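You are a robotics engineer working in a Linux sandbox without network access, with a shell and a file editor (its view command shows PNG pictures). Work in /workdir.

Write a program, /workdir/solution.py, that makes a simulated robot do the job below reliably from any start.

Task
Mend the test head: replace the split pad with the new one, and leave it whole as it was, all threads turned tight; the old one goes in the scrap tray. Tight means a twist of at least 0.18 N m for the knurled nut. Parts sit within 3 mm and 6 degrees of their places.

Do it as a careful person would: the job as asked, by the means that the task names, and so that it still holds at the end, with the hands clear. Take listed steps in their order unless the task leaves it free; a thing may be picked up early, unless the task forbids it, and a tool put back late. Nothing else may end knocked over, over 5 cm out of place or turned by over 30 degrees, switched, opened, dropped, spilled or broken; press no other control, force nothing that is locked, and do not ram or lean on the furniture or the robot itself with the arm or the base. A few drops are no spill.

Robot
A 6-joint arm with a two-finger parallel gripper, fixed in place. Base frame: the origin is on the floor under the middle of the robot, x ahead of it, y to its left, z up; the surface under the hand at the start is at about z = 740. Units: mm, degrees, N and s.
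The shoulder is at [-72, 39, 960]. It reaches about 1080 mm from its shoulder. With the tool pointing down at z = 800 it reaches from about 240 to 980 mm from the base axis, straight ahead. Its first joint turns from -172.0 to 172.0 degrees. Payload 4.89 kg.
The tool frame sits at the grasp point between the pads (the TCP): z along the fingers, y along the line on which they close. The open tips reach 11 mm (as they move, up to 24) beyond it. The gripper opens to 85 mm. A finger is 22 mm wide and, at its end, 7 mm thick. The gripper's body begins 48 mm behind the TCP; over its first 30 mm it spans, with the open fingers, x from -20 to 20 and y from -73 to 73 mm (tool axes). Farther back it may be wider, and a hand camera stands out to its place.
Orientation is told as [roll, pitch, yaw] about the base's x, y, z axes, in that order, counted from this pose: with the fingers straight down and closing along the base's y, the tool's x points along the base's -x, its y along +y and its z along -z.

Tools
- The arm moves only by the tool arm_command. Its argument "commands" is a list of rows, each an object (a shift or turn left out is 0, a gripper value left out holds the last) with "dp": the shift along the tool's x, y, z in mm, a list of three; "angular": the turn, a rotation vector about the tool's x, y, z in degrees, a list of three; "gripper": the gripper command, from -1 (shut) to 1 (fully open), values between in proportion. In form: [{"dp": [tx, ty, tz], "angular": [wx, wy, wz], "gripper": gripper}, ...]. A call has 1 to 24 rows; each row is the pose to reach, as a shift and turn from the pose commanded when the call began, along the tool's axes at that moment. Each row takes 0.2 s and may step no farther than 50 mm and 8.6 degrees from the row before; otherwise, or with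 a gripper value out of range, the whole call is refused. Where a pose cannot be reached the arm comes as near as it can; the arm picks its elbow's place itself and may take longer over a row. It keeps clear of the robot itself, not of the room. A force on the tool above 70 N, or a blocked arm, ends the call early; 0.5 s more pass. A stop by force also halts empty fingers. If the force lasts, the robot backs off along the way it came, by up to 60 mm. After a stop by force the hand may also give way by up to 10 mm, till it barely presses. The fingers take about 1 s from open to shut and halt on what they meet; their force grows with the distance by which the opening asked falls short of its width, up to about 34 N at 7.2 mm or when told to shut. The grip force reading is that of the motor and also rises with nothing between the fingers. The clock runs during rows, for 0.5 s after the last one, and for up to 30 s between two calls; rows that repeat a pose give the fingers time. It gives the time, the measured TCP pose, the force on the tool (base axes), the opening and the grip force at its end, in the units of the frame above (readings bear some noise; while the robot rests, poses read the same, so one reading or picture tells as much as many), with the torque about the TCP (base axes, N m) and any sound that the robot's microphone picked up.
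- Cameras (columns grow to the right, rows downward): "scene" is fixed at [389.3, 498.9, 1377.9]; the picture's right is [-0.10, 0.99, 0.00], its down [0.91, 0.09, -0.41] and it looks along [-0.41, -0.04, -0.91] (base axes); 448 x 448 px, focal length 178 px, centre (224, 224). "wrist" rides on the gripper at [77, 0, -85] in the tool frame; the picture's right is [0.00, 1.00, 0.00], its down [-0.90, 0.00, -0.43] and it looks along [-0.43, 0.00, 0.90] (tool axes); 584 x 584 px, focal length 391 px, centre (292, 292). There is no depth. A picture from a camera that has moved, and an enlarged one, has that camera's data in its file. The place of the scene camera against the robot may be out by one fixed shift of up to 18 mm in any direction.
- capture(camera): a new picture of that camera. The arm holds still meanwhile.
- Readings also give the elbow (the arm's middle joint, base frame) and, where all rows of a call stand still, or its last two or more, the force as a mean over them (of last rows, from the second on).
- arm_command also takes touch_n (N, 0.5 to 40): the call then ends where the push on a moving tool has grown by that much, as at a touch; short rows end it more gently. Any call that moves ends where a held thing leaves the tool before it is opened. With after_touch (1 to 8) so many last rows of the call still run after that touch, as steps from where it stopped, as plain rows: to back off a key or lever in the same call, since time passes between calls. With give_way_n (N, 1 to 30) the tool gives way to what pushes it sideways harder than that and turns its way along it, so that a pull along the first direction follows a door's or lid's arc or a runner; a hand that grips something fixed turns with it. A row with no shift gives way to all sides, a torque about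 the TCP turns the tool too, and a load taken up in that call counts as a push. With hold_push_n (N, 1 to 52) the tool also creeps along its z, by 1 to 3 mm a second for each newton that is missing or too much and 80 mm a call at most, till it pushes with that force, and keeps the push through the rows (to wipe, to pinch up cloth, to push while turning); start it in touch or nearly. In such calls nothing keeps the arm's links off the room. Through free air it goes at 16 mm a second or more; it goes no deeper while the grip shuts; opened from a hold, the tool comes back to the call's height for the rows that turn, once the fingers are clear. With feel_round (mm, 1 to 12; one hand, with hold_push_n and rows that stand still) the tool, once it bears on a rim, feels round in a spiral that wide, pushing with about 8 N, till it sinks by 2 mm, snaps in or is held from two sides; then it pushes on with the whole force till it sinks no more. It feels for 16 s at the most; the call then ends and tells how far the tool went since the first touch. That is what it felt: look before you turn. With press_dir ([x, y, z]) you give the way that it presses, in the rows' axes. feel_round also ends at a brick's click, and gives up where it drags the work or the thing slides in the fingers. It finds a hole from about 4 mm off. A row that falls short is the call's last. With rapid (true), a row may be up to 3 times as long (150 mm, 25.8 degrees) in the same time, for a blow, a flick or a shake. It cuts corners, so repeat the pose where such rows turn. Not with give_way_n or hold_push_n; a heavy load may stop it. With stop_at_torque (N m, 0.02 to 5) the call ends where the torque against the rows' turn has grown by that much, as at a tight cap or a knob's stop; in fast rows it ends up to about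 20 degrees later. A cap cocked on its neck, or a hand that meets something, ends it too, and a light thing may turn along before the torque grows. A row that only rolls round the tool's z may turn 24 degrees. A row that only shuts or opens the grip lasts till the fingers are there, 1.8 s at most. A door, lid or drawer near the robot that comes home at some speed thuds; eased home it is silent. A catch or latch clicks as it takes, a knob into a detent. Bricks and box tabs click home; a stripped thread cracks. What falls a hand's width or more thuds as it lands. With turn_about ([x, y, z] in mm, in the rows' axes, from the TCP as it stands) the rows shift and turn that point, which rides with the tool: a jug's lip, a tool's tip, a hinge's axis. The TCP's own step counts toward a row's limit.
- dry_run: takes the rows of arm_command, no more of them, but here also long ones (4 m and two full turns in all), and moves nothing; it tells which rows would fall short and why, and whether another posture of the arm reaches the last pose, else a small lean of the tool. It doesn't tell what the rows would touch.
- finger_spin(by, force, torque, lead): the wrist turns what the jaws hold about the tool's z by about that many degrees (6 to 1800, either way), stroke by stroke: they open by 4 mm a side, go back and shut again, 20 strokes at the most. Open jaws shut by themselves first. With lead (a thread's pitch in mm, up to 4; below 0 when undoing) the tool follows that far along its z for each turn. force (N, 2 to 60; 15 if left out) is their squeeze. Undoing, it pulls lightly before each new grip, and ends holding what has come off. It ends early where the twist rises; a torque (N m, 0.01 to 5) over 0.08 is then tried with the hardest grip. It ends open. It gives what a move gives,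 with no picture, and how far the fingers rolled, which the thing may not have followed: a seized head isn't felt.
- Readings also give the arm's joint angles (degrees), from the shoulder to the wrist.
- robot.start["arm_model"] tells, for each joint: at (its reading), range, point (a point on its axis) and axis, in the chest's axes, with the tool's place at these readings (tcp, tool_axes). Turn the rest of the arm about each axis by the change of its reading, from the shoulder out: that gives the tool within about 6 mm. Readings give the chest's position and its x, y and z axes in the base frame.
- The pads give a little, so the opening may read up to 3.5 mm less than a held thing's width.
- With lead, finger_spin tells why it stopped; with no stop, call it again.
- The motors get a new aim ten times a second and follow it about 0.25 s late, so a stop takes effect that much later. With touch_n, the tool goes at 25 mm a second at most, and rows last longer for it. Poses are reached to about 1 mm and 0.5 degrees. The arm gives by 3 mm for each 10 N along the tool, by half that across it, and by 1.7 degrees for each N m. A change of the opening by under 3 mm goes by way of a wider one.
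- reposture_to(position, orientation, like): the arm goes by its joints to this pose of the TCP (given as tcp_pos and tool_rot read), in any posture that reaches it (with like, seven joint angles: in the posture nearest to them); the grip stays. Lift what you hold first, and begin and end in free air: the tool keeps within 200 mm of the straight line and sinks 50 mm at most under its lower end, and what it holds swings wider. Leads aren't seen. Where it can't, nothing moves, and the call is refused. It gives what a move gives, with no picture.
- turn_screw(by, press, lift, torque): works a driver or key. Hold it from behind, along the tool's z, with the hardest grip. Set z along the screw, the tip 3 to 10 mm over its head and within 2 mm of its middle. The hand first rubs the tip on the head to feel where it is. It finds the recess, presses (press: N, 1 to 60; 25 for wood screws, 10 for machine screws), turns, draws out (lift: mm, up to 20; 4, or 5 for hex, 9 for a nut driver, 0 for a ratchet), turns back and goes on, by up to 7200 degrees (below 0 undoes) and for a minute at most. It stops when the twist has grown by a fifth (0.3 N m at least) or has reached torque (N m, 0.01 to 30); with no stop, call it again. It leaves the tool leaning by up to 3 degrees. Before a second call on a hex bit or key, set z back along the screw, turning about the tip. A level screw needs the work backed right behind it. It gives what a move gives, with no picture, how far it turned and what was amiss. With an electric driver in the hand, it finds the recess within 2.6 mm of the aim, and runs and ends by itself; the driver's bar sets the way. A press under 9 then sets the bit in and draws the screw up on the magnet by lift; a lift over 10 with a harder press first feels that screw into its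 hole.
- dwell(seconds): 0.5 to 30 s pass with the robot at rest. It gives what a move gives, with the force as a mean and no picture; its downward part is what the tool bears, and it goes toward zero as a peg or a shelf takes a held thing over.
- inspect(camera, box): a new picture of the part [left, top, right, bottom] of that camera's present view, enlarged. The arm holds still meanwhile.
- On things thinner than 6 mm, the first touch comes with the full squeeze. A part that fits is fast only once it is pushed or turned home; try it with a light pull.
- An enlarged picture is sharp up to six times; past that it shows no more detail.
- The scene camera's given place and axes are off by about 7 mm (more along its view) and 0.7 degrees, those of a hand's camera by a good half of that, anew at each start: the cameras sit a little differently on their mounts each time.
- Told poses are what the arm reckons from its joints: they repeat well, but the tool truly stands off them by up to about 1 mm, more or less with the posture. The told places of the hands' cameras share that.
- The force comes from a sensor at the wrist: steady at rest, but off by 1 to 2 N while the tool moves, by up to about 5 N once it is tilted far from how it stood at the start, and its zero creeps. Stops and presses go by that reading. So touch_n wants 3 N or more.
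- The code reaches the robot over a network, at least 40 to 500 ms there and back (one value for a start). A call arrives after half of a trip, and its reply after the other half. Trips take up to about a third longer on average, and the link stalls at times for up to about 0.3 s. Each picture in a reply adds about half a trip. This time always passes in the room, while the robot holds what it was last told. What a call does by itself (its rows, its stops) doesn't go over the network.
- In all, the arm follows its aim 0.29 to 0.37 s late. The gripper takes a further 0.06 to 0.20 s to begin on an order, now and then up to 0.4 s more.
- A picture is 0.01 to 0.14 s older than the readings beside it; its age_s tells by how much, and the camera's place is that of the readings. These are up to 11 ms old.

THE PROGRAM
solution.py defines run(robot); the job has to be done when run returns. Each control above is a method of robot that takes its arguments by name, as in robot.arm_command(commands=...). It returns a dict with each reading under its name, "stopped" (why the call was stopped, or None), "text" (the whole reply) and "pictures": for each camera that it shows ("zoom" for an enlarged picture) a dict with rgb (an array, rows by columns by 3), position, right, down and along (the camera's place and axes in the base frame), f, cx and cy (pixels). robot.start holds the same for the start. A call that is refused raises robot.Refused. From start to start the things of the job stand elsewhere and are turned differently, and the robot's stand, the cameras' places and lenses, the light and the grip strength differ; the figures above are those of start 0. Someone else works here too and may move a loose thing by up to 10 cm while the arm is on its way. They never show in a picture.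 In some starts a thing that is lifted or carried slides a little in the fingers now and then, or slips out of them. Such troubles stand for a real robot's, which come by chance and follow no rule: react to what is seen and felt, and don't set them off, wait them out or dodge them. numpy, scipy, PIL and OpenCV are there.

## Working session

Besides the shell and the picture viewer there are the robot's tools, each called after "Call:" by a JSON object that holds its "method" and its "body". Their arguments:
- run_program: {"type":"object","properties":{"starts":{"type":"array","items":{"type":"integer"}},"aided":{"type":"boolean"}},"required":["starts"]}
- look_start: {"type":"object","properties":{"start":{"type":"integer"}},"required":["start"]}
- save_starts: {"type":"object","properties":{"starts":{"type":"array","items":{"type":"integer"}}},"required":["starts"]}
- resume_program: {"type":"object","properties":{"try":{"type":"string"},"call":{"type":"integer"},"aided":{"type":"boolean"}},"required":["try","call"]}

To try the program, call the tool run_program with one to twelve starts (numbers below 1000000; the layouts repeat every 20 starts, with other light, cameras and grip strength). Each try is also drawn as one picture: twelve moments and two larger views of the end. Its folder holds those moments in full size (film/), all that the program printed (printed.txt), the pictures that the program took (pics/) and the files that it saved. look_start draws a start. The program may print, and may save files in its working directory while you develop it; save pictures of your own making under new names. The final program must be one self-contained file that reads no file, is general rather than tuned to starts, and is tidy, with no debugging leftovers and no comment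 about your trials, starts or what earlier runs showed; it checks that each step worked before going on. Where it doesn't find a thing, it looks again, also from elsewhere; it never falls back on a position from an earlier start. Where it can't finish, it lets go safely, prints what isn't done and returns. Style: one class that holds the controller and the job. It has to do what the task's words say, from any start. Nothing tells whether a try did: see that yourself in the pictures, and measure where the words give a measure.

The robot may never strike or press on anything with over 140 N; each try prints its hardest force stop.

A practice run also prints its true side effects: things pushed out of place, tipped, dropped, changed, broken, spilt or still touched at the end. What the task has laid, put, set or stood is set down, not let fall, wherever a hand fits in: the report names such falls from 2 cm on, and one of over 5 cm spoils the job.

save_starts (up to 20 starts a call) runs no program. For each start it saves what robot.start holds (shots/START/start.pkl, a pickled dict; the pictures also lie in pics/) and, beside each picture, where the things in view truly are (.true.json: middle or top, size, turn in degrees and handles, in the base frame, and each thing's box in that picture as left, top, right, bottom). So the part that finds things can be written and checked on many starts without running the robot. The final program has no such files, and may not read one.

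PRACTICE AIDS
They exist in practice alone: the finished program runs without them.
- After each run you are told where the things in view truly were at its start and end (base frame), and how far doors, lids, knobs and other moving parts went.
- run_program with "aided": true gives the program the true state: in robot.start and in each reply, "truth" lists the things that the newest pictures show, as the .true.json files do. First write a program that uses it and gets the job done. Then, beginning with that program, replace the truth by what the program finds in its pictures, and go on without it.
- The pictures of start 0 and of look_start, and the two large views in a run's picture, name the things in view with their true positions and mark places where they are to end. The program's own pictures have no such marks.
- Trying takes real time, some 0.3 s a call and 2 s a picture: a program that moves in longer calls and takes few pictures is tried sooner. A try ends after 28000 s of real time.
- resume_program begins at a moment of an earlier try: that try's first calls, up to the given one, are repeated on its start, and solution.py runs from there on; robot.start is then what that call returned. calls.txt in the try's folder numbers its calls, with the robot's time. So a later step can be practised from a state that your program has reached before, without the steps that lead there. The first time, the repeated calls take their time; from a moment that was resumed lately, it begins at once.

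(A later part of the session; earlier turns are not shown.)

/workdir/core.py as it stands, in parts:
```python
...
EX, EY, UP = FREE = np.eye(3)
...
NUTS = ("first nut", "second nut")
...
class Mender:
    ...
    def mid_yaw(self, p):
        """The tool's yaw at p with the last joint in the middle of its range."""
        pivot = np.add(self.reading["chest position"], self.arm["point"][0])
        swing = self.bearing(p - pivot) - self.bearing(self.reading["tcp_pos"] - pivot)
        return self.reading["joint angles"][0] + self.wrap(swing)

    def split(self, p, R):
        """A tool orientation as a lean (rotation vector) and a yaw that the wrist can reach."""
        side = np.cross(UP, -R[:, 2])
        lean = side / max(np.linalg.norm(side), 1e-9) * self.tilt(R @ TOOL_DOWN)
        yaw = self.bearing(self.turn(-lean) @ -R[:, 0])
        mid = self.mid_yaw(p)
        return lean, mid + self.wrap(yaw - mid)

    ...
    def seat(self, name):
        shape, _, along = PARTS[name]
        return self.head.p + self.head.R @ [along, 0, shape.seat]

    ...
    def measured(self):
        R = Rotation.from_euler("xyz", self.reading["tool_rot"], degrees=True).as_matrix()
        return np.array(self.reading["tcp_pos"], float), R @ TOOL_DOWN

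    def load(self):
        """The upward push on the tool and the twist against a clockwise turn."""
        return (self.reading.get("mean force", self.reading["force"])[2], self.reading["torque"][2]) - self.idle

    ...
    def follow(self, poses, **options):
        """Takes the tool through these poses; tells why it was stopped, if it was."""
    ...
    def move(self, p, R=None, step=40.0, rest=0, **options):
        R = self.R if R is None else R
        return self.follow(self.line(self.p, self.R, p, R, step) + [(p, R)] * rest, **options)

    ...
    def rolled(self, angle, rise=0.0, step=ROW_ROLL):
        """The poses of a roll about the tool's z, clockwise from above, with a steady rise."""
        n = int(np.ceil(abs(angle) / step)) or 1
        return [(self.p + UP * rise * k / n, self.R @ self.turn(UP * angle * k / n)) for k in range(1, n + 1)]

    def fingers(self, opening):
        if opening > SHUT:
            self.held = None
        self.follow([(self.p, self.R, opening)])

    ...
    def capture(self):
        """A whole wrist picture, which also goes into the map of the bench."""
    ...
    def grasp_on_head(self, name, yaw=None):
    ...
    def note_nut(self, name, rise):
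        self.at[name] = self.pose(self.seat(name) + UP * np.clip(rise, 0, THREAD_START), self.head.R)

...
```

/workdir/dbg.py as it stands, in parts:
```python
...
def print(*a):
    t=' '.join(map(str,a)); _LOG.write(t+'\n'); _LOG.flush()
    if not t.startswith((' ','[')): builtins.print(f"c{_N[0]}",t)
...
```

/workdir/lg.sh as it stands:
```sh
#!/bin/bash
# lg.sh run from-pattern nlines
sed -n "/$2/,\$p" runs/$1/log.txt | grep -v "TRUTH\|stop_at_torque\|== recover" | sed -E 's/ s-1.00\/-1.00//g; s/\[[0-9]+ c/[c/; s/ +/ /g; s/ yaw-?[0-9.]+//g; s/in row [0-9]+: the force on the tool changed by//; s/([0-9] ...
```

Call:
{"method": "run_program", "body": {"starts": [112,113,114,115,116,117,118,119,224,231,242,250]}}

```text
start 112: the program ran to its end; ended at 743 s after 331 calls; force stops 0; side effects: none; picture: runs/029_start112/film.png
truly, at the start (base frame, mm): new pad middle [267.0, 797.0, 752.0], turned 172.0 degrees; pad holder middle [228.0, 685.0, 834.0], turned 0.0 degrees; centring nose middle [228.0, 685.0, 855.0], turned 0.0 degrees; knurled nut middle [175.0, 685.0, 848.0], turned 0.0 degrees; knurled nut middle [281.0, 685.0, 848.0], turned 0.0 degrees; split pad middle [228.0, 685.0, 832.0], turned 0.0 degrees; scrap top [391.0, 724.0, 744.0], turned -8.0 degrees
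truly, at the end (base frame, mm): new pad middle [228.0, 684.0, 832.0], turned 171.0 degrees; pad holder middle [228.0, 685.0, 834.0], turned -1.0 degrees; centring nose middle [228.0, 685.0, 855.0], turned 0.0 degrees; knurled nut middle [175.0, 685.0, 847.0], turned 153.0 degrees; knurled nut middle [281.0, 685.0, 848.0], turned -154.0 degrees; split pad middle [391.0, 724.0, 756.0], turned 0.0 degrees; scrap top [391.0, 724.0, 744.0], turned -8.0 degrees; scrap tray middle [391.0, 724.0, 753.0], turned -8.0 degrees; leaflet middle [289.0, 1033.0, 873.0], turned -1.0 degrees
solution.py:287: RuntimeWarning: overflow encountered in multiply
  return cv2.distanceTransform(region.astype(np.uint8), cv2.DIST_L2, 5) * self.cell
c198 Trying again: the first nut is not seen on its seat.
c297 The second nut is tight at 0.50 N m.
c316 The first nut is tight at 0.27 N m.
c324 The second nut is tight at 0.46 N m.
c329 The test head is mended and the split pad is in the scrap tray.

start 113: the program ran to its end; ended at 807 s after 326 calls; force stops 0; side effects: none; picture: runs/029_start113/film.png
truly, at the start (base frame, mm): backing ring middle [278.0, 685.0, 816.0], turned 0.0 degrees; new pad middle [456.0, 621.0, 752.0], turned 61.0 degrees; pad holder middle [278.0, 685.0, 834.0], turned 0.0 degrees; centring nose middle [278.0, 685.0, 855.0], turned 0.0 degrees; knurled nut middle [225.0, 685.0, 848.0], turned 0.0 degrees; knurled nut middle [331.0, 685.0, 848.0], turned 0.0 degrees; split pad middle [278.0, 685.0, 832.0], turned 0.0 degrees; scrap top [498.0, 745.0, 744.0], turned 0.0 degrees
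truly, at the end (base frame, mm): new pad middle [278.0, 685.0, 832.0], turned 70.0 degrees; pad holder middle [278.0, 684.0, 834.0], turned 0.0 degrees; centring nose middle [278.0, 685.0, 855.0], turned 0.0 degrees; knurled nut middle [225.0, 685.0, 847.0], turned 152.0 degrees; knurled nut middle [331.0, 685.0, 848.0], turned -165.0 degrees; split pad middle [498.0, 745.0, 756.0], turned 0.0 degrees; scrap top [498.0, 745.0, 744.0], turned 0.0 degrees; scrap tray middle [498.0, 745.0, 753.0], turned 0.0 degrees; leaflet middle [352.0, 970.0, 873.0], turned -1.0 degrees
solution.py:287: RuntimeWarning: overflow encountered in multiply
  return cv2.distanceTransform(region.astype(np.uint8), cv2.DIST_L2, 5) * self.cell
c282 The second nut is tight at 0.38 N m.
c309 The first nut is tight at 0.29 N m.
c319 The second nut is tight at 0.41 N m.
c324 The test head is mended and the split pad is in the scrap tray.

start 114: the program ran to its end; ended at 723 s after 338 calls; force stops 0; side effects: none; picture: runs/029_start114/film.png
truly, at the start (base frame, mm): backing ring middle [328.0, 685.0, 816.0], turned 0.0 degrees; new pad middle [367.0, 527.0, 752.0], turned -126.0 degrees; pad holder middle [328.0, 685.0, 834.0], turned 0.0 degrees; centring nose middle [328.0, 685.0, 855.0], turned 0.0 degrees; knurled nut middle [381.0, 685.0, 848.0], turned 0.0 degrees; split pad middle [328.0, 685.0, 832.0], turned 0.0 degrees; scrap top [538.0, 706.0, 744.0], turned 85.0 degrees
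truly, at the end (base frame, mm): new pad middle [328.0, 685.0, 832.0], turned -126.0 degrees; pad holder middle [327.0, 684.0, 834.0], turned 0.0 degrees; centring nose middle [328.0, 685.0, 855.0], turned 0.0 degrees; knurled nut middle [275.0, 685.0, 847.0], turned 148.0 degrees; knurled nut middle [381.0, 685.0, 848.0], turned -169.0 degrees; split pad middle [538.0, 706.0, 756.0], turned 0.0 degrees; scrap top [538.0, 706.0, 744.0], turned 85.0 degrees; scrap tray middle [538.0, 706.0, 753.0], turned 85.0 degrees; leaflet middle [305.0, 991.0, 873.0], turned -20.0 degrees
solution.py:287: RuntimeWarning: overflow encountered in multiply
  return cv2.distanceTransform(region.astype(np.uint8), cv2.DIST_L2, 5) * self.cell
c91 Trying again: the holder slipped out of the fingers.
c294 The second nut is tight at 0.38 N m.
c321 The first nut is tight at 0.28 N m.
c331 The second nut is tight at 0.39 N m.
c336 The test head is mended and the split pad is in the scrap tray.

start 115: the program ran to its end; ended at 810 s after 331 calls; force stops 0; side effects: none; picture: runs/029_start115/film.png
truly, at the start (base frame, mm): new pad middle [445.0, 383.0, 752.0], turned 67.0 degrees; pad holder middle [278.0, 535.0, 834.0], turned 0.0 degrees; centring nose middle [278.0, 535.0, 855.0], turned 0.0 degrees; knurled nut middle [225.0, 535.0, 848.0], turned 0.0 degrees; knurled nut middle [331.0, 535.0, 848.0], turned 0.0 degrees; split pad middle [278.0, 535.0, 832.0], turned 0.0 degrees; scrap top [498.0, 595.0, 744.0], turned 0.0 degrees
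truly, at the end (base frame, mm): new pad middle [278.0, 535.0, 832.0], turned 67.0 degrees; pad holder middle [277.0, 534.0, 834.0], turned -1.0 degrees; centring nose middle [278.0, 535.0, 855.0], turned -4.0 degrees; knurled nut middle [225.0, 535.0, 847.0], turned 151.0 degrees; knurled nut middle [331.0, 535.0, 848.0], turned -152.0 degrees; split pad middle [498.0, 595.0, 756.0], turned 0.0 degrees; scrap top [498.0, 595.0, 744.0], turned 0.0 degrees; scrap tray middle [498.0, 595.0, 753.0], turned 0.0 degrees; leaflet middle [402.0, 831.0, 873.0], turned -18.0 degrees
solution.py:287: RuntimeWarning: overflow encountered in multiply
  return cv2.distanceTransform(region.astype(np.uint8), cv2.DIST_L2, 5) * self.cell
c143 Trying again: the nose is no longer where it was seen.
c293 The second nut is tight at 0.63 N m.
c318 The first nut is tight at 0.31 N m.
c324 The second nut is tight at 0.41 N m.
c329 The test head is mended and the split pad is in the scrap tray.

start 116: the program ran to its end; ended at 762 s after 341 calls; force stops 0; side effects: none; picture: runs/029_start116/film.png
truly, at the start (base frame, mm): new pad middle [418.0, 556.0, 752.0], turned -123.0 degrees; pad holder middle [328.0, 685.0, 834.0], turned 0.0 degrees; centring nose middle [328.0, 685.0, 855.0], turned 0.0 degrees; knurled nut middle [275.0, 685.0, 848.0], turned 0.0 degrees; knurled nut middle [381.0, 685.0, 848.0], turned 0.0 degrees; scrap top [484.0, 704.0, 744.0], turned 74.0 degrees
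truly, at the end (base frame, mm): new pad middle [328.0, 684.0, 832.0], turned -123.0 degrees; pad holder middle [327.0, 684.0, 834.0], turned 0.0 degrees; centring nose middle [328.0, 685.0, 855.0], turned -59.0 degrees; knurled nut middle [275.0, 685.0, 847.0], turned 140.0 degrees; knurled nut middle [381.0, 685.0, 848.0], turned -155.0 degrees; split pad middle [484.0, 704.0, 756.0], turned 0.0 degrees; scrap top [484.0, 704.0, 744.0], turned 74.0 degrees; scrap tray middle [484.0, 704.0, 753.0], turned 74.0 degrees; leaflet middle [348.0, 904.0, 873.0], turned 4.0 degrees
solution.py:287: RuntimeWarning: overflow encountered in multiply
  return cv2.distanceTransform(region.astype(np.uint8), cv2.DIST_L2, 5) * self.cell
c146 Trying again: the nose slipped out of the fingers.
c298 The second nut is tight at 0.47 N m.
c328 The first nut is tight at 0.30 N m.
c334 The second nut is tight at 0.42 N m.
c339 The test head is mended and the split pad is in the scrap tray.

start 117: the program ran to its end; ended at 732 s after 333 calls; force stops 0; side effects: none; picture: runs/029_start117/film.png
truly, at the start (base frame, mm): new pad middle [383.0, 404.0, 752.0], turned 73.0 degrees; pad holder middle [278.0, 585.0, 834.0], turned 0.0 degrees; knurled nut middle [225.0, 585.0, 848.0], turned 0.0 degrees; scrap top [448.0, 628.0, 744.0], turned -83.0 degrees
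truly, at the end (base frame, mm): new pad middle [278.0, 584.0, 832.0], turned 73.0 degrees; pad holder middle [277.0, 584.0, 834.0], turned 0.0 degrees; centring nose middle [278.0, 585.0, 855.0], turned 0.0 degrees; knurled nut middle [225.0, 585.0, 847.0], turned 147.0 degrees; knurled nut middle [331.0, 585.0, 848.0], turned -172.0 degrees; split pad middle [448.0, 628.0, 756.0], turned 0.0 degrees; scrap top [448.0, 628.0, 744.0], turned -83.0 degrees; scrap tray middle [448.0, 628.0, 753.0], turned -83.0 degrees; leaflet middle [284.0, 891.0, 873.0], turned -6.0 degrees
solution.py:287: RuntimeWarning: overflow encountered in multiply
  return cv2.distanceTransform(region.astype(np.uint8), cv2.DIST_L2, 5) * self.cell
c288 The second nut is tight at 0.28 N m.
c315 The first nut is tight at 0.30 N m.
c326 The second nut is tight at 0.50 N m.
c331 The test head is mended and the split pad is in the scrap tray.

start 118: the program ran to its end; ended at 743 s after 331 calls; force stops 0; side effects: none; picture: runs/029_start118/film.png
truly, at the start (base frame, mm): backing ring middle [378.0, 685.0, 816.0], turned 0.0 degrees; new pad middle [428.0, 552.0, 752.0], turned -127.0 degrees; pad holder middle [378.0, 685.0, 834.0], turned 0.0 degrees; centring nose middle [378.0, 685.0, 855.0], turned 0.0 degrees; knurled nut middle [325.0, 685.0, 848.0], turned 0.0 degrees; knurled nut middle [431.0, 685.0, 848.0], turned 0.0 degrees; split pad middle [378.0, 685.0, 832.0], turned 0.0 degrees; scrap top [598.0, 745.0, 744.0], turned 0.0 degrees
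truly, at the end (base frame, mm): new pad middle [378.0, 685.0, 832.0], turned -127.0 degrees; pad holder middle [379.0, 684.0, 834.0], turned 0.0 degrees; centring nose middle [378.0, 685.0, 855.0], turned 0.0 degrees; knurled nut middle [325.0, 685.0, 847.0], turned 144.0 degrees; knurled nut middle [431.0, 685.0, 848.0], turned -125.0 degrees; split pad middle [596.0, 745.0, 756.0], turned 3.0 degrees; scrap top [598.0, 745.0, 744.0], turned 0.0 degrees; scrap tray middle [598.0, 745.0, 753.0], turned 0.0 degrees; leaflet middle [484.0, 1035.0, 873.0], turned 2.0 degrees
solution.py:287: RuntimeWarning: overflow encountered in multiply
  return cv2.distanceTransform(region.astype(np.uint8), cv2.DIST_L2, 5) * self.cell
c91 Trying again: the holder slipped out of the fingers.
c291 The second nut is tight at 0.41 N m.
c318 The first nut is tight at 0.32 N m.
c324 The second nut is tight at 0.45 N m.
c329 The test head is mended and the split pad is in the scrap tray.

start 119: the program ran to its end; ended at 774 s after 321 calls; force stops 0; side effects: none; picture: runs/029_start119/film.png
truly, at the start (base frame, mm): new pad middle [427.0, 573.0, 752.0], turned 46.0 degrees; pad holder middle [378.0, 685.0, 834.0], turned 0.0 degrees; centring nose middle [378.0, 685.0, 855.0], turned 0.0 degrees; knurled nut middle [325.0, 685.0, 848.0], turned 0.0 degrees; knurled nut middle [431.0, 685.0, 848.0], turned 0.0 degrees; split pad middle [378.0, 685.0, 832.0], turned 0.0 degrees; scrap top [577.0, 619.0, 744.0], turned 163.0 degrees; leaflet middle [446.0, 866.0, 873.0], turned 8.0 degrees
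truly, at the end (base frame, mm): new pad middle [378.0, 684.0, 832.0], turned 46.0 degrees; pad holder middle [377.0, 684.0, 834.0], turned 0.0 degrees; centring nose middle [378.0, 685.0, 855.0], turned 0.0 degrees; knurled nut middle [325.0, 685.0, 847.0], turned 140.0 degrees; knurled nut middle [431.0, 685.0, 848.0], turned -168.0 degrees; split pad middle [577.0, 619.0, 756.0], turned 0.0 degrees; scrap top [577.0, 619.0, 744.0], turned 163.0 degrees; scrap tray middle [577.0, 619.0, 753.0], turned 163.0 degrees; leaflet middle [446.0, 866.0, 873.0], turned 8.0 degrees
solution.py:287: RuntimeWarning: overflow encountered in multiply
  return cv2.distanceTransform(region.astype(np.uint8), cv2.DIST_L2, 5) * self.cell
c283 The second nut is tight at 0.42 N m.
c305 The first nut is tight at 0.29 N m.
c314 The second nut is tight at 0.55 N m.
c319 The test head is mended and the split pad is in the scrap tray.

start 224: the program ran to its end; ended at 740 s after 323 calls; force stops 0; side effects: none; picture: runs/029_start224/film.png
truly, at the start (base frame, mm): backing ring middle [328.0, 635.0, 816.0], turned 0.0 degrees; new pad middle [302.0, 495.0, 752.0], turned 90.0 degrees; pad holder middle [328.0, 635.0, 834.0], turned 0.0 degrees; centring nose middle [328.0, 635.0, 855.0], turned 0.0 degrees; knurled nut middle [275.0, 635.0, 848.0], turned 0.0 degrees; knurled nut middle [381.0, 635.0, 848.0], turned 0.0 degrees; split pad middle [328.0, 635.0, 832.0], turned 0.0 degrees; scrap top [522.0, 570.0, 744.0], turned 71.0 degrees
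truly, at the end (base frame, mm): new pad middle [328.0, 635.0, 832.0], turned 90.0 degrees; pad holder middle [328.0, 634.0, 834.0], turned 0.0 degrees; centring nose middle [328.0, 635.0, 855.0], turned 0.0 degrees; knurled nut middle [275.0, 635.0, 847.0], turned 146.0 degrees; knurled nut middle [381.0, 635.0, 848.0], turned -108.0 degrees; split pad middle [523.0, 570.0, 756.0], turned 0.0 degrees; scrap top [522.0, 570.0, 744.0], turned 71.0 degrees; scrap tray middle [522.0, 570.0, 753.0], turned 71.0 degrees; leaflet middle [440.0, 882.0, 873.0], turned -16.0 degrees
solution.py:287: RuntimeWarning: overflow encountered in multiply
  return cv2.distanceTransform(region.astype(np.uint8), cv2.DIST_L2, 5) * self.cell
c288 The second nut is tight at 0.51 N m.
c307 The first nut is tight at 0.28 N m.
c316 The second nut is tight at 0.27 N m.
c321 The test head is mended and the split pad is in the scrap tray.

start 231: the program ran to its end; ended at 753 s after 318 calls; force stops 0; side effects: none; picture: runs/029_start231/film.png
truly, at the start (base frame, mm): backing ring middle [278.0, 685.0, 816.0], turned 0.0 degrees; pad holder middle [278.0, 685.0, 834.0], turned 0.0 degrees; centring nose middle [278.0, 685.0, 855.0], turned 0.0 degrees; knurled nut middle [225.0, 685.0, 848.0], turned 0.0 degrees; knurled nut middle [331.0, 685.0, 848.0], turned 0.0 degrees; split pad middle [278.0, 685.0, 832.0], turned 0.0 degrees; scrap top [455.0, 628.0, 744.0], turned 97.0 degrees
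truly, at the end (base frame, mm): new pad middle [278.0, 685.0, 832.0], turned 79.0 degrees; pad holder middle [278.0, 685.0, 834.0], turned -1.0 degrees; centring nose middle [278.0, 685.0, 855.0], turned 0.0 degrees; knurled nut middle [225.0, 685.0, 847.0], turned 142.0 degrees; knurled nut middle [331.0, 685.0, 848.0], turned -157.0 degrees; split pad middle [454.0, 628.0, 756.0], turned 10.0 degrees; scrap top [455.0, 628.0, 744.0], turned 97.0 degrees; scrap tray middle [455.0, 628.0, 753.0], turned 97.0 degrees; leaflet middle [359.0, 1039.0, 873.0], turned 5.0 degrees
solution.py:287: RuntimeWarning: overflow encountered in multiply
  return cv2.distanceTransform(region.astype(np.uint8), cv2.DIST_L2, 5) * self.cell
c89 Trying again: the holder slipped out of the fingers.
c284 The second nut is tight at 0.52 N m.
c304 The first nut is tight at 0.31 N m.
c311 The second nut is tight at 0.39 N m.
c316 The test head is mended and the split pad is in the scrap tray.

start 242: the program ran to its end; ended at 796 s after 324 calls; force stops 0; side effects: none; picture: runs/029_start242/film.png
truly, at the start (base frame, mm): new pad middle [624.0, 470.0, 752.0], turned 176.0 degrees; pad holder middle [378.0, 635.0, 834.0], turned 0.0 degrees; centring nose middle [378.0, 635.0, 855.0], turned 0.0 degrees; knurled nut middle [325.0, 635.0, 848.0], turned 0.0 degrees; knurled nut middle [431.0, 635.0, 848.0], turned 0.0 degrees; split pad middle [378.0, 635.0, 832.0], turned 0.0 degrees; scrap top [547.0, 674.0, 744.0], turned -44.0 degrees
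truly, at the end (base frame, mm): new pad middle [378.0, 634.0, 832.0], turned 175.0 degrees; pad holder middle [377.0, 634.0, 834.0], turned 0.0 degrees; centring nose middle [378.0, 635.0, 855.0], turned 0.0 degrees; knurled nut middle [325.0, 635.0, 847.0], turned 138.0 degrees; knurled nut middle [431.0, 635.0, 848.0], turned -160.0 degrees; split pad middle [548.0, 674.0, 756.0], turned 0.0 degrees; scrap top [547.0, 674.0, 744.0], turned -44.0 degrees; scrap tray middle [547.0, 674.0, 753.0], turned -44.0 degrees; leaflet middle [294.0, 930.0, 873.0], turned 8.0 degrees
solution.py:287: RuntimeWarning: overflow encountered in multiply
  return cv2.distanceTransform(region.astype(np.uint8), cv2.DIST_L2, 5) * self.cell
c283 The second nut is tight at 0.48 N m.
c311 The first nut is tight at 0.35 N m.
c317 The second nut is tight at 0.46 N m.
c322 The test head is mended and the split pad is in the scrap tray.

start 250: the program ran to its end; ended at 855 s after 336 calls; force stops 0; side effects: none; picture: runs/029_start250/film.png
truly, at the start (base frame, mm): new pad middle [179.0, 771.0, 752.0], turned 24.0 degrees; pad holder middle [178.0, 685.0, 834.0], turned 0.0 degrees; centring nose middle [178.0, 685.0, 855.0], turned 0.0 degrees; knurled nut middle [125.0, 685.0, 848.0], turned 0.0 degrees; knurled nut middle [231.0, 685.0, 848.0], turned 0.0 degrees; scrap top [410.0, 643.0, 744.0], turned -130.0 degrees
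truly, at the end (base frame, mm): new pad middle [178.0, 685.0, 832.0], turned 35.0 degrees; pad holder middle [178.0, 684.0, 834.0], turned 0.0 degrees; centring nose middle [178.0, 685.0, 855.0], turned -10.0 degrees; knurled nut middle [125.0, 685.0, 847.0], turned 145.0 degrees; knurled nut middle [231.0, 685.0, 848.0], turned -147.0 degrees; split pad middle [410.0, 643.0, 756.0], turned 0.0 degrees; scrap top [410.0, 643.0, 744.0], turned -130.0 degrees; scrap tray middle [410.0, 643.0, 753.0], turned -130.0 degrees; leaflet middle [143.0, 935.0, 873.0], turned -5.0 degrees
solution.py:287: RuntimeWarning: overflow encountered in multiply
  return cv2.distanceTransform(region.astype(np.uint8), cv2.DIST_L2, 5) * self.cell
c147 Trying again: the nose is no longer where it was seen.
c301 The second nut is tight at 0.42 N m.
c323 The first nut is tight at 0.32 N m.
c329 The second nut is tight at 0.42 N m.
c334 The test head is mended and the split pad is in the scrap tray.
```

```bash
cd /workdir && for s in 114 118 231; do ./lg.sh 029_start$s "remove holder" 7 | cut -c1-150; done; ./lg.sh 029_start116 "install nose" 9;  grep -A12 "install first nut 0" runs/029_start112/log.txt | grep "stop_at" | cut -c1-150
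cat > probe.py <<'EOF'

def PRE(m):
    def yaw(name):
        tr=m.robot.capture(camera='wrist')['truth']; s=m.seat(name)
        return [t['yaw'] for t in tr if 'nut' in t['name'] and np.linalg.norm(np.array(t['centre'])[:2]-s[:2])<10]
    for name in NUTS[::-1]:
        m.note_nut(name,0); m.grasp_on_head(name,m.mid_yaw(m.seat(name))); out=[str(yaw(name))]
        for k in range(16):
            poses=m.rolled(-3,step=1.6); m.follow(poses+poses[-1:]); out.append(f"{m.load()[1]:.2f}")
            if k%4==3: out.append(str(yaw(name)))
        print(name,'undo',*out); out=[]
        for k in range(28):
            poses=m.rolled(3,step=1.6); m.follow(poses+poses[-1:]); out.append(f"{m.load()[1]:.2f}")
            if k%4==3: out.append(str(yaw(name)))
            if m.load()[1]>0.5: break
        print(name,'redo',*out,yaw(name))
        m.fingers(40); m.move(m.p+UP*30,step=15)
    m.work=lambda:None
EOF
ls runs/029_start224/state_3*; (cat core.py dbg.py probe.py; echo "RESUME='/workdir/runs/029_start224/state_316.pkl'") > solution.py
```

```text
[c86] == remove holder 0
 c91 {} [120.4, 692.2, 793] [0.0, 0.0, 0] F[0.6, 0.5, 0] Tz0 op0 in row 13: the held thing left the tool; t
Trying again: the holder slipped out of the fingers.
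[c92] == remove holder 1
 [c95] see_lying holder <[120 692 739 ] tilt0.0> -> <[119 692 739 ] tilt0 s0.77/0.66> True 
[c95] == remove nose 0
 c99 {'touch_n': 35} [328.1, 685.4, 886] [0.0, 0.1, 0] F[0.4, 0.3, -0] Tz0 op20 heard: pop
[c86] == remove holder 0
 c91 {} [568.2, 568.3, 793] [-0.1, 0.1, 0] F[0.2, 0.4, 0] Tz0 op0 in row 13: the held thing left the tool; t
Trying again: the holder slipped out of the fingers.
[c92] == remove holder 1
 [c95] see_lying holder <[569 567 739. ] tilt0.0> -> <[569. 567 739. ] tilt0 s0.77/0.65> True 
[c95] == remove nose 0
 c99 {'touch_n': 35} [378.0, 684.3, 884] [0.1, -0.2, 0] F[-0.1, 0.1, 0] Tz0 op20 heard: pop
[c84] == remove holder 0
 c89 {} [84.4, 576.4, 795] [-0.1, -0.1, 0] F[0.3, 0.1, 0] Tz0 op0 in row 13: the held thing left the tool; t heard: thud
Trying again: the holder slipped out of the fingers.
[c90] == remove holder 1
 [c93] see_lying holder <[ 84 578 740 ] tilt0.0> -> <[ 83 578 740 ] tilt0 s0.75/0.65> True 
[c93] == remove nose 0
 c97 {'touch_n': 35} [278.0, 685.2, 886] [0.2, -0.1, 0] F[-0.3, -0.1, -0] Tz-0 op20 heard: pop
[c136] == install nose 0
 [c139] see_lying nose <[174 684 740 ] tilt0.0> -> <[175 684 740 ] tilt0 s0.83/0.75> True 
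 [c144] pick_up nose -> None 
 [c145] see_held -> None [ 0 0 24] lean 0 s0.88
Trying again: the nose slipped out of the fingers.
 c147 {'touch_n': 15} [328.0, 684.9, 897] [0.0, -0.1, 0] F[0.0, -0.1, -0] Tz0 op0 in row 1: the held thing left the tool; th
[c147] == install nose 1
 [c151] see_on_head nose -> None 
 [c156] see_lying nose <[101 715 740 ] tilt0.0> -> <[ 97 717 740 ] tilt0 s0.74/0.60> True 
      c186 {'stop_at_torque': 0.16} [175.0, 685.1, 870.8] [0.4, 0.3, 9.9] F[-0.3, 0.7, 0.4] Tz0.05 op27.3 
      c188 {'stop_at_torque': 0.08} [175.2, 685.3, 871.4] [-0.1, 0.1, -65.7] F[0.3, -0.1, 2.4] Tz0.05 op28.0 
      c190 {'stop_at_torque': 0.08} [175.2, 685.4, 870.9] [-0.1, 0.0, -65.9] F[-0.1, 0.4, 2.3] Tz0.03 op28.0 
      c192 {'stop_at_torque': 0.08} [175.5, 685.3, 870.8] [0.2, -0.1, 155.7] F[-0.3, 1.1, -0.3] Tz0.01 op28.0 in row 4: the torque grew by the amount 
runs/029_start224/state_307.pkl
runs/029_start224/state_316.pkl
runs/029_start224/state_32.pkl
```

Call:
{"method": "resume_program", "body": {"try": "029_start224", "call": 316, "aided": true}}

```text
start 224: the program ran to its end; ended at 882 s after 124 calls; force stops 0; side effects: none; picture: runs/030_start224/film.png
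truly, at the start (base frame, mm): backing ring middle [328.0, 635.0, 816.0], turned 0.0 degrees; new pad middle [302.0, 495.0, 752.0], turned 90.0 degrees; pad holder middle [328.0, 635.0, 834.0], turned 0.0 degrees; centring nose middle [328.0, 635.0, 855.0], turned 0.0 degrees; knurled nut middle [275.0, 635.0, 848.0], turned 0.0 degrees; knurled nut middle [381.0, 635.0, 848.0], turned 0.0 degrees; split pad middle [328.0, 635.0, 832.0], turned 0.0 degrees; scrap top [522.0, 570.0, 744.0], turned 71.0 degrees
truly, at the end (base frame, mm): new pad middle [328.0, 635.0, 832.0], turned 90.0 degrees; pad holder middle [328.0, 634.0, 834.0], turned 0.0 degrees; centring nose middle [328.0, 635.0, 855.0], turned 0.0 degrees; knurled nut middle [275.0, 635.0, 847.0], turned 122.0 degrees; knurled nut middle [381.0, 635.0, 848.0], turned -108.0 degrees; split pad middle [523.0, 570.0, 756.0], turned 0.0 degrees; scrap top [522.0, 570.0, 744.0], turned 71.0 degrees; scrap tray middle [522.0, 570.0, 753.0], turned 71.0 degrees; leaflet middle [440.0, 882.0, 873.0], turned -16.0 degrees
c340 second nut undo [-108.0] -0.11 -0.14 -0.10 -0.10 [-100.0] -0.16 -0.09 -0.07 -0.07 [-88.0] -0.12 -0.07 -0.12 -0.09 [-77.0] -0.09 -0.05 -0.09 -0.11 [-65.0]
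c376 second nut redo 0.13 0.10 0.13 0.09 [-76.0] 0.13 0.13 0.20 0.12 [-88.0] 0.14 0.15 0.15 0.15 [-100.0] 0.26 0.19 0.37 0.49 [-108.0] 0.27 0.36 0.33 0.23 [-108.0] 0.16 0.12 0.10 0.13 [-108.0] 0.32 0.47 0.39 0.35 [-108.0] [-108.0]
c402 first nut undo [147.0] -0.04 -0.09 -0.05 -0.20 [148.0] -0.16 -0.21 -0.23 -0.17 [158.0] -0.17 -0.19 -0.19 -0.16 [170.0] -0.18 -0.10 -0.17 -0.11 [-179.0]
c438 first nut redo 0.21 0.16 0.20 0.12 [172.0] 0.11 0.17 0.18 0.11 [161.0] 0.24 0.25 0.28 0.18 [150.0] 0.13 0.26 0.28 0.15 [139.0] 0.32 0.20 0.37 0.30 [128.0] 0.44 0.41 0.33 0.30 [123.0] 0.29 0.18 0.16 0.07 [122.0] [122.0]
```

```bash
cd /workdir && cat > probe.py <<'EOF'

def PRE(m):
    def yaw(name):
        tr=m.robot.capture(camera='wrist')['truth']; s=m.seat(name)
        return [t['yaw'] for t in tr if 'nut' in t['name'] and np.linalg.norm(np.array(t['centre'])[:2]-s[:2])<10]
    print([t for t in m.robot.capture(camera='wrist')['truth'] if 'nut' in t['name']][:1])
    for name,plan in PLAN:
        m.note_nut(name,0); m.grasp_on_head(name,m.mid_yaw(m.seat(name)))
        for step,n,every in plan:
            out=[str(yaw(name))]
            for k in range(n):
                poses=m.rolled(step,step=abs(step)/1.9); m.follow(poses+poses[-1:]); out.append(f"{m.load()[1]:.2f}"+(str(m.reading.get('heard') or '')))
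                if k%every==every-1: out.append(str(yaw(name)))
            print(name,step,*out)
        m.fingers(40); m.move(m.p+UP*30,step=15)
    m.work=lambda:None
EOF
(cat core.py dbg.py probe.py; echo "RESUME='/workdir/runs/029_start224/state_32.pkl'; PLAN=[('first nut',[(-1,20,5),(-6,10,5),(6,9,3),(1.5,32,4),(-1,25,5)]),('second nut',[(1.5,16,4),(-1,30,5)])]") > solution.py
```

```text
(no output)
```

Call:
{"method": "resume_program", "body": {"try": "029_start224", "call": 32, "aided": true}}

```text
start 224: the program ran to its end; ended at 284 s after 192 calls; force stops 0; side effects: none; picture: runs/031_start224/film.png
truly, at the start (base frame, mm): backing ring middle [328.0, 635.0, 816.0], turned 0.0 degrees; new pad middle [302.0, 495.0, 752.0], turned 90.0 degrees; pad holder middle [328.0, 635.0, 834.0], turned 0.0 degrees; centring nose middle [328.0, 635.0, 855.0], turned 0.0 degrees; knurled nut middle [275.0, 635.0, 848.0], turned 0.0 degrees; knurled nut middle [381.0, 635.0, 848.0], turned 0.0 degrees; split pad middle [328.0, 635.0, 832.0], turned 0.0 degrees; scrap top [522.0, 570.0, 744.0], turned 71.0 degrees
truly, at the end (base frame, mm): backing ring middle [328.0, 635.0, 816.0], turned 0.0 degrees; new pad middle [302.0, 495.0, 752.0], turned 90.0 degrees; pad holder middle [328.0, 635.0, 834.0], turned 0.0 degrees; centring nose middle [328.0, 635.0, 855.0], turned 0.0 degrees; knurled nut middle [275.0, 635.0, 848.0], turned 2.0 degrees; knurled nut middle [381.0, 635.0, 848.0], turned 11.0 degrees; split pad middle [328.0, 635.0, 832.0], turned 0.0 degrees; scrap top [522.0, 570.0, 744.0], turned 71.0 degrees; scrap tray middle [522.0, 570.0, 753.0], turned 71.0 degrees; leaflet middle [440.0, 882.0, 873.0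], turned -16.0 degrees
c61 first nut -1 [0.0] -0.06 -0.04 -0.07 -0.04 -0.04 [5.0] -0.06 -0.05 -0.04 -0.06 -0.04 [10.0] -0.05 -0.06 -0.03 -0.07 -0.07 [15.0] -0.05 -0.05 -0.04 -0.04 -0.05 [20.0]
c74 first nut -6 [20.0] -0.05 -0.05 -0.06 -0.05 -0.05 [50.0] -0.04 -0.05 -0.06 -0.02 -0.03 [80.0]
c87 first nut 6 [80.0] 0.03 0.06 0.06 [62.0] 0.04 0.03 0.05 [44.0] 0.06 0.05 0.03 [26.0]
c128 first nut 1.5 [26.0] 0.08 0.05 0.07 0.07 [20.0] 0.07 0.04 0.04 0.05 [14.0] 0.06 0.05 0.05 0.05 [8.0] 0.03 0.09 0.08 0.06 [2.0] 0.05 0.06 0.05 0.08 [-4.0] 0.07 0.06 0.07 0.06 [-10.0] 0.03 0.03 0.08 0.06 [-16.0] 0.08 0.07 0.05 0.09 [-22.0]
c159 first nut -1 [-22.0] -0.06 -0.10 -0.07 -0.05 -0.05 [-17.0] -0.07 -0.02 -0.05 -0.07 -0.05 [-12.0] -0.06 -0.06 -0.04 -0.06 -0.03 [-7.0] -0.05 -0.05 -0.05 -0.03 -0.03 [-3.0] -0.06 -0.06 -0.05 -0.06 -0.06 [2.0]
c185 second nut 1.5 [0.0] 0.05 0.06 0.05 0.07 [-3.0] 0.08 0.04 0.06 0.06 [-8.0] 0.04 0.04 0.05 0.04 [-14.0] 0.05 0.07 0.08 0.10 [-19.0]
c222 second nut -1 [-19.0] -0.08 -0.05 -0.04 -0.05 -0.04 [-15.0] -0.04 -0.07 -0.03 -0.02 -0.04 [-9.0] -0.04 -0.06 -0.05 -0.04 -0.06 [-5.0] -0.05 -0.05 -0.06 -0.06 -0.07 [1.0] -0.03 -0.02 -0.06 -0.07 -0.06 [6.0] -0.06 -0.04 -0.07 -0.04 -0.08 [11.0]
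```

```bash
cd /workdir && python3 - <<'EOF'
s=open('probe.py').read()
s=s.replace("        for step,n,every in plan:\n","        print('grip',m.reading['grip_force'])\n        for step,n,every in plan:\n            if step=='spin':\n                m.held=None; m.reading=m.robot.finger_spin(by=n,force=60,torque=every,lead=1.0); m.p,m.R=m.measured(); print(m.reading['text'][:60],m.reading['stopped'],[l for l in m.reading['text'].split(chr(10)) if len(l)>90],m.reading.get('heard'),yaw(name)); continue\n")
open('probe.py','w').write(s)
EOF
ls runs/029_start115/state_3*; (cat core.py dbg.py probe.py; echo "RESUME='/workdir/runs/029_start115/state_324.pkl'; PLAN=[('first nut',[(3,32,4),(-0.5,24,4),(3,12,4)]),('second nut',[(-0.5,20,4),(3,24,4),('spin',200,3.0)])]") > solution.py
```

```text
runs/029_start115/state_318.pkl
runs/029_start115/state_32.pkl
runs/029_start115/state_324.pkl
```

Call:
{"method": "resume_program", "body": {"try": "029_start115", "call": 324, "aided": true}}

```text
start 115: the program ran to its end; ended at 1033 s after 158 calls; force stops 0; side effects: none; picture: runs/032_start115/film.png
truly, at the start (base frame, mm): new pad middle [445.0, 383.0, 752.0], turned 67.0 degrees; pad holder middle [278.0, 535.0, 834.0], turned 0.0 degrees; centring nose middle [278.0, 535.0, 855.0], turned 0.0 degrees; knurled nut middle [225.0, 535.0, 848.0], turned 0.0 degrees; knurled nut middle [331.0, 535.0, 848.0], turned 0.0 degrees; split pad middle [278.0, 535.0, 832.0], turned 0.0 degrees; scrap top [498.0, 595.0, 744.0], turned 0.0 degrees
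truly, at the end (base frame, mm): new pad middle [278.0, 535.0, 832.0], turned 67.0 degrees; pad holder middle [277.0, 535.0, 834.0], turned 0.0 degrees; centring nose middle [278.0, 535.0, 855.0], turned -4.0 degrees; knurled nut middle [225.0, 535.0, 847.0], turned 121.0 degrees; knurled nut middle [331.0, 535.0, 848.0], turned -152.0 degrees; split pad middle [498.0, 595.0, 756.0], turned 0.0 degrees; scrap top [498.0, 595.0, 744.0], turned 0.0 degrees; scrap tray middle [498.0, 595.0, 753.0], turned 0.0 degrees; leaflet middle [402.0, 831.0, 873.0], turned -18.0 degrees
c328 grip 40.4
c369 first nut 3 [151.0] 0.22 0.19 0.00 0.17 [150.0] 0.31 0.19 0.31 0.26 [142.0] 0.41 0.33 0.34 0.38 [132.0] 0.49 0.47 0.51 0.51 [123.0] 0.44 0.43 0.36 0.26 [121.0] 0.28 0.19 0.18 0.15 [121.0] 0.32 0.45 0.56 0.42 [119.0] 0.35 0.33 0.27 0.20 [118.0]
c400 first nut -0.5 [118.0] -0.02 -0.19 -0.27 -0.24 [119.0] -0.22 -0.28 -0.17 -0.33 [120.0] -0.18 -0.26 -0.26 -0.21 [121.0] -0.29 -0.20 -0.19 -0.29 [122.0] -0.16 -0.15 -0.28 -0.16 [123.0] -0.16 -0.30 -0.17 -0.17 [125.0]
c416 first nut 3 [125.0] 0.34 0.22 0.19 0.15 [124.0] 0.17 0.33 0.46 0.54 [122.0] 0.45 0.43 0.31 0.26 [121.0]
c421 grip 41.1
c447 second nut -0.5 [-152.0] -0.13 -0.15 -0.18 -0.15 [-150.0] -0.22 -0.19 -0.11 -0.10 [-148.0] -0.10 -0.15 -0.18 -0.05 [-146.0] -0.19 -0.21 -0.16 -0.07 [-144.0] -0.15 -0.15 -0.07 -0.22 [-142.0]
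c478 second nut 3 [-142.0] 0.14 0.20 0.19 0.23 [-148.0] 0.13 0.42 0.56 0.50 [-152.0] 0.46 0.38 0.27 0.25 [-152.0] 0.18 0.11 0.16 0.40 [-152.0] 0.58 0.51 0.41 0.39 [-152.0] 0.30 0.24 0.17 0.12 [-152.0]
c480 time_s: 1030.1
tcp_pos: [331.3, 535.3, 864.0]
tool_rot: [0.1 None [] None [-152.0]
```

```bash
cd /workdir; head -1 runs/032_start115/log.txt | cut -c1-400; (cat core.py dbg.py probe.py; echo "RESUME='/workdir/runs/029_start224/state_32.pkl'; PLAN=[('first nut',[(6,24,4)]),('first nut',[(6,20,4)]),('second nut',[(6,24,4)]),('second nut',[(6,20,4),(-2,8,4)]),('first nut',[(-2,8,4)])]") > solution.py
```

```text
[{'name': 'knurled nut', 'centre': [225.0, 535.0, 847.0], 'size': [28.0, 28.0, 18.0], 'yaw': 151.0, 'tilt': 0, 'foot_top_z': [838.0, 856.0]}]
```

Call:
{"method": "resume_program", "body": {"try": "029_start224", "call": 32, "aided": true}}

```text
start 224: the program ran to its end; ended at 265 s after 162 calls; force stops 0; side effects: none; picture: runs/033_start224/film.png
truly, at the start (base frame, mm): backing ring middle [328.0, 635.0, 816.0], turned 0.0 degrees; new pad middle [302.0, 495.0, 752.0], turned 90.0 degrees; pad holder middle [328.0, 635.0, 834.0], turned 0.0 degrees; centring nose middle [328.0, 635.0, 855.0], turned 0.0 degrees; knurled nut middle [275.0, 635.0, 848.0], turned 0.0 degrees; knurled nut middle [381.0, 635.0, 848.0], turned 0.0 degrees; split pad middle [328.0, 635.0, 832.0], turned 0.0 degrees; scrap top [522.0, 570.0, 744.0], turned 71.0 degrees
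truly, at the end (base frame, mm): backing ring middle [328.0, 635.0, 816.0], turned 0.0 degrees; new pad middle [302.0, 495.0, 752.0], turned 90.0 degrees; pad holder middle [328.0, 634.0, 834.0], turned 0.0 degrees; centring nose middle [328.0, 635.0, 855.0], turned 0.0 degrees; knurled nut middle [275.0, 635.0, 847.0], turned -131.0 degrees; knurled nut middle [381.0, 635.0, 847.0], turned -122.0 degrees; split pad middle [328.0, 634.0, 832.0], turned 0.0 degrees; scrap top [522.0, 570.0, 744.0], turned 71.0 degrees; scrap tray middle [522.0, 570.0, 753.0], turned 71.0 degrees; leaflet middle [440.0, 882.0, 873.0], turned -16.0 degrees
c36 grip 38.3
c67 first nut 6 [0.0] 0.07 0.06 0.09 0.08 [-23.0] 0.10 0.12 0.06 0.09 [-47.0] 0.10 0.12 0.09 0.12 [-71.0] 0.14 0.17 0.16 0.15 [-94.0] 0.04 0.13 0.16 0.17 [-105.0] 0.19 0.18 0.31 0.34 [-126.0]
c72 grip 39.3
c98 first nut 6 [-127.0] 0.21 0.10 0.00 0.29 [-127.0] 0.39 0.40 0.29 0.23 [-136.0] 0.09 0.13 0.40 0.28 [-137.0] 0.23 0.13 0.11 0.35 [-138.0] 0.31 0.21 0.12 0.02 [-138.0]
c103 grip 38.6
c134 second nut 6 [0.0] 0.07 0.09 0.18 0.11 [-18.0] 0.15 0.13 0.16 0.23 [-41.0] 0.23 0.21 0.29 0.23 [-64.0] 0.24 0.32 0.31 0.33 [-87.0] 0.34 0.41 0.41 0.45 [-109.0] 0.43 0.40 0.35 0.18 [-119.0]
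c139 grip 38.5
c165 second nut 6 [-119.0] 0.22 0.42 0.34 0.19 [-120.0] 0.10 0.18 0.24 0.32 [-121.0] 0.27 0.12 0.11 0.34 [-122.0] 0.37 0.26 0.17 0.02 [-123.0] 0.37 0.42 0.25 0.18 [-124.0]
c176 second nut -2 [-124.0] -0.32 -0.20 -0.20 -0.19 [-122.0] -0.19 -0.15 -0.07 -0.07 [-122.0]
c181 grip 38.7
c192 first nut -2 [-138.0] -0.42 -0.41 -0.21 -0.33 [-133.0] -0.33 -0.32 -0.24 -0.27 [-132.0]
```

```bash
cd /workdir && sed -i "s/return \[t\['yaw'\] for t in tr/return [(int(t['yaw']),int(t['centre'][2])-840) for t in tr/; /print('grip'/d" probe.py && (cat core.py dbg.py probe.py; echo "RESUME='/workdir/runs/029_start224/state_316.pkl'; PLAN=[('first nut',[(-15,10,2)]),('second nut',[(6,12,4)]),('first nut',[(-20,7,2)]),('second nut',[(6,12,4)]),('second nut',[(-20,7,2)]),('second nut',[(-20,7,2)]),('second nut',[(-20,7,2)]),('second nut',[(20,7,7)]),('second nut',[(20,7,7)]),('second nut',[(10,14,7)]),('second nut',[(6,16,4)])]") > solution.py
```

```text
(no output)
```

Call:
{"method": "resume_program", "body": {"try": "029_start224", "call": 316, "aided": true}}

```text
start 224: the program ran to its end; ended at 1003 s after 204 calls; force stops 0; side effects: none; picture: runs/034_start224/film.png
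truly, at the start (base frame, mm): backing ring middle [328.0, 635.0, 816.0], turned 0.0 degrees; new pad middle [302.0, 495.0, 752.0], turned 90.0 degrees; pad holder middle [328.0, 635.0, 834.0], turned 0.0 degrees; centring nose middle [328.0, 635.0, 855.0], turned 0.0 degrees; knurled nut middle [275.0, 635.0, 848.0], turned 0.0 degrees; knurled nut middle [381.0, 635.0, 848.0], turned 0.0 degrees; split pad middle [328.0, 635.0, 832.0], turned 0.0 degrees; scrap top [522.0, 570.0, 744.0], turned 71.0 degrees
truly, at the end (base frame, mm): backing ring middle [328.0, 635.0, 816.0], turned 0.0 degrees; new pad middle [328.0, 635.0, 832.0], turned 91.0 degrees; pad holder middle [328.0, 635.0, 834.0], turned 1.0 degrees; centring nose middle [328.0, 635.0, 855.0], turned 0.0 degrees; knurled nut middle [275.0, 635.0, 848.0], turned 65.0 degrees; knurled nut middle [381.0, 635.0, 847.0], turned -175.0 degrees; split pad middle [523.0, 570.0, 756.0], turned 0.0 degrees; scrap top [522.0, 570.0, 744.0], turned 71.0 degrees; scrap tray middle [522.0, 570.0, 753.0], turned 71.0 degrees; leaflet middle [440.0, 882.0, 873.0], turned -16.0 degrees
c336 first nut -15 [(146, 7)] -0.03 -0.20 [(165, 8)] -0.16 -0.07 [(-165, 8)] -0.07 -0.11 [(-135, 8)] -0.08 -0.09 [(-105, 8)] -0.11 -0.05 [(-76, 8)]
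c357 second nut 6 [(-108, 8)] 0.28 0.21 0.05 0.19 [(-108, 8)] 0.49 0.34 0.19 0.09 [(-108, 8)] 0.19 0.53 0.33 0.21 [(-108, 8)]
c373 first nut -20 [(-76, 8)] -0.05 -0.06 [(-35, 8)] -0.04 -0.03 [(4, 8)] -0.04 -0.02 [(45, 8)] -0.02
c394 second nut 6 [(-108, 8)] 0.29 0.23 0.07 0.19 [(-108, 8)] 0.50 0.31 0.23 0.08 [(-108, 8)] 0.18 0.50 0.34 0.19 [(-108, 8)]
c410 second nut -20 [(-108, 8)] -0.01 -0.03 [(-68, 8)] 0.00 -0.01 [(-29, 8)] 0.00 -0.03 [(11, 8)] -0.02
c426 second nut -20 [(31, 8)] -0.00 -0.02 [(71, 8)] -0.03 -0.03 [(111, 8)] -0.01 -0.01 [(151, 8)] -0.01
c442 second nut -20 [(172, 8)] -0.03 -0.02 [(-148, 8)] 0.00 -0.02 [(-108, 9)] -0.02 -0.01 [(-68, 9)] -0.03
c456 second nut 20 [(-48, 9)] 0.03 0.04 0.04 0.03 0.04 0.02 0.02 [(171, 8)]
c470 second nut 20 [(171, 8)] 0.02 0.01 0.02 0.03 0.05 0.01 0.03 [(31, 8)]
c492 second nut 10 [(31, 8)] 0.02 0.03 0.03 0.03 0.05 0.01 0.04 [(-37, 8)] 0.02 0.05 0.04 0.05 0.06 0.00 0.07 [(-106, 8)]
c518 second nut 6 [(-106, 8)] 0.05 0.06 0.07 0.09 [(-130, 8)] 0.11 0.12 0.18 0.20 [(-154, 7)] 0.24 0.33 0.18 0.25 [(-170, 7)] 0.16 0.07 0.35 0.43 [(-174, 7)]
```

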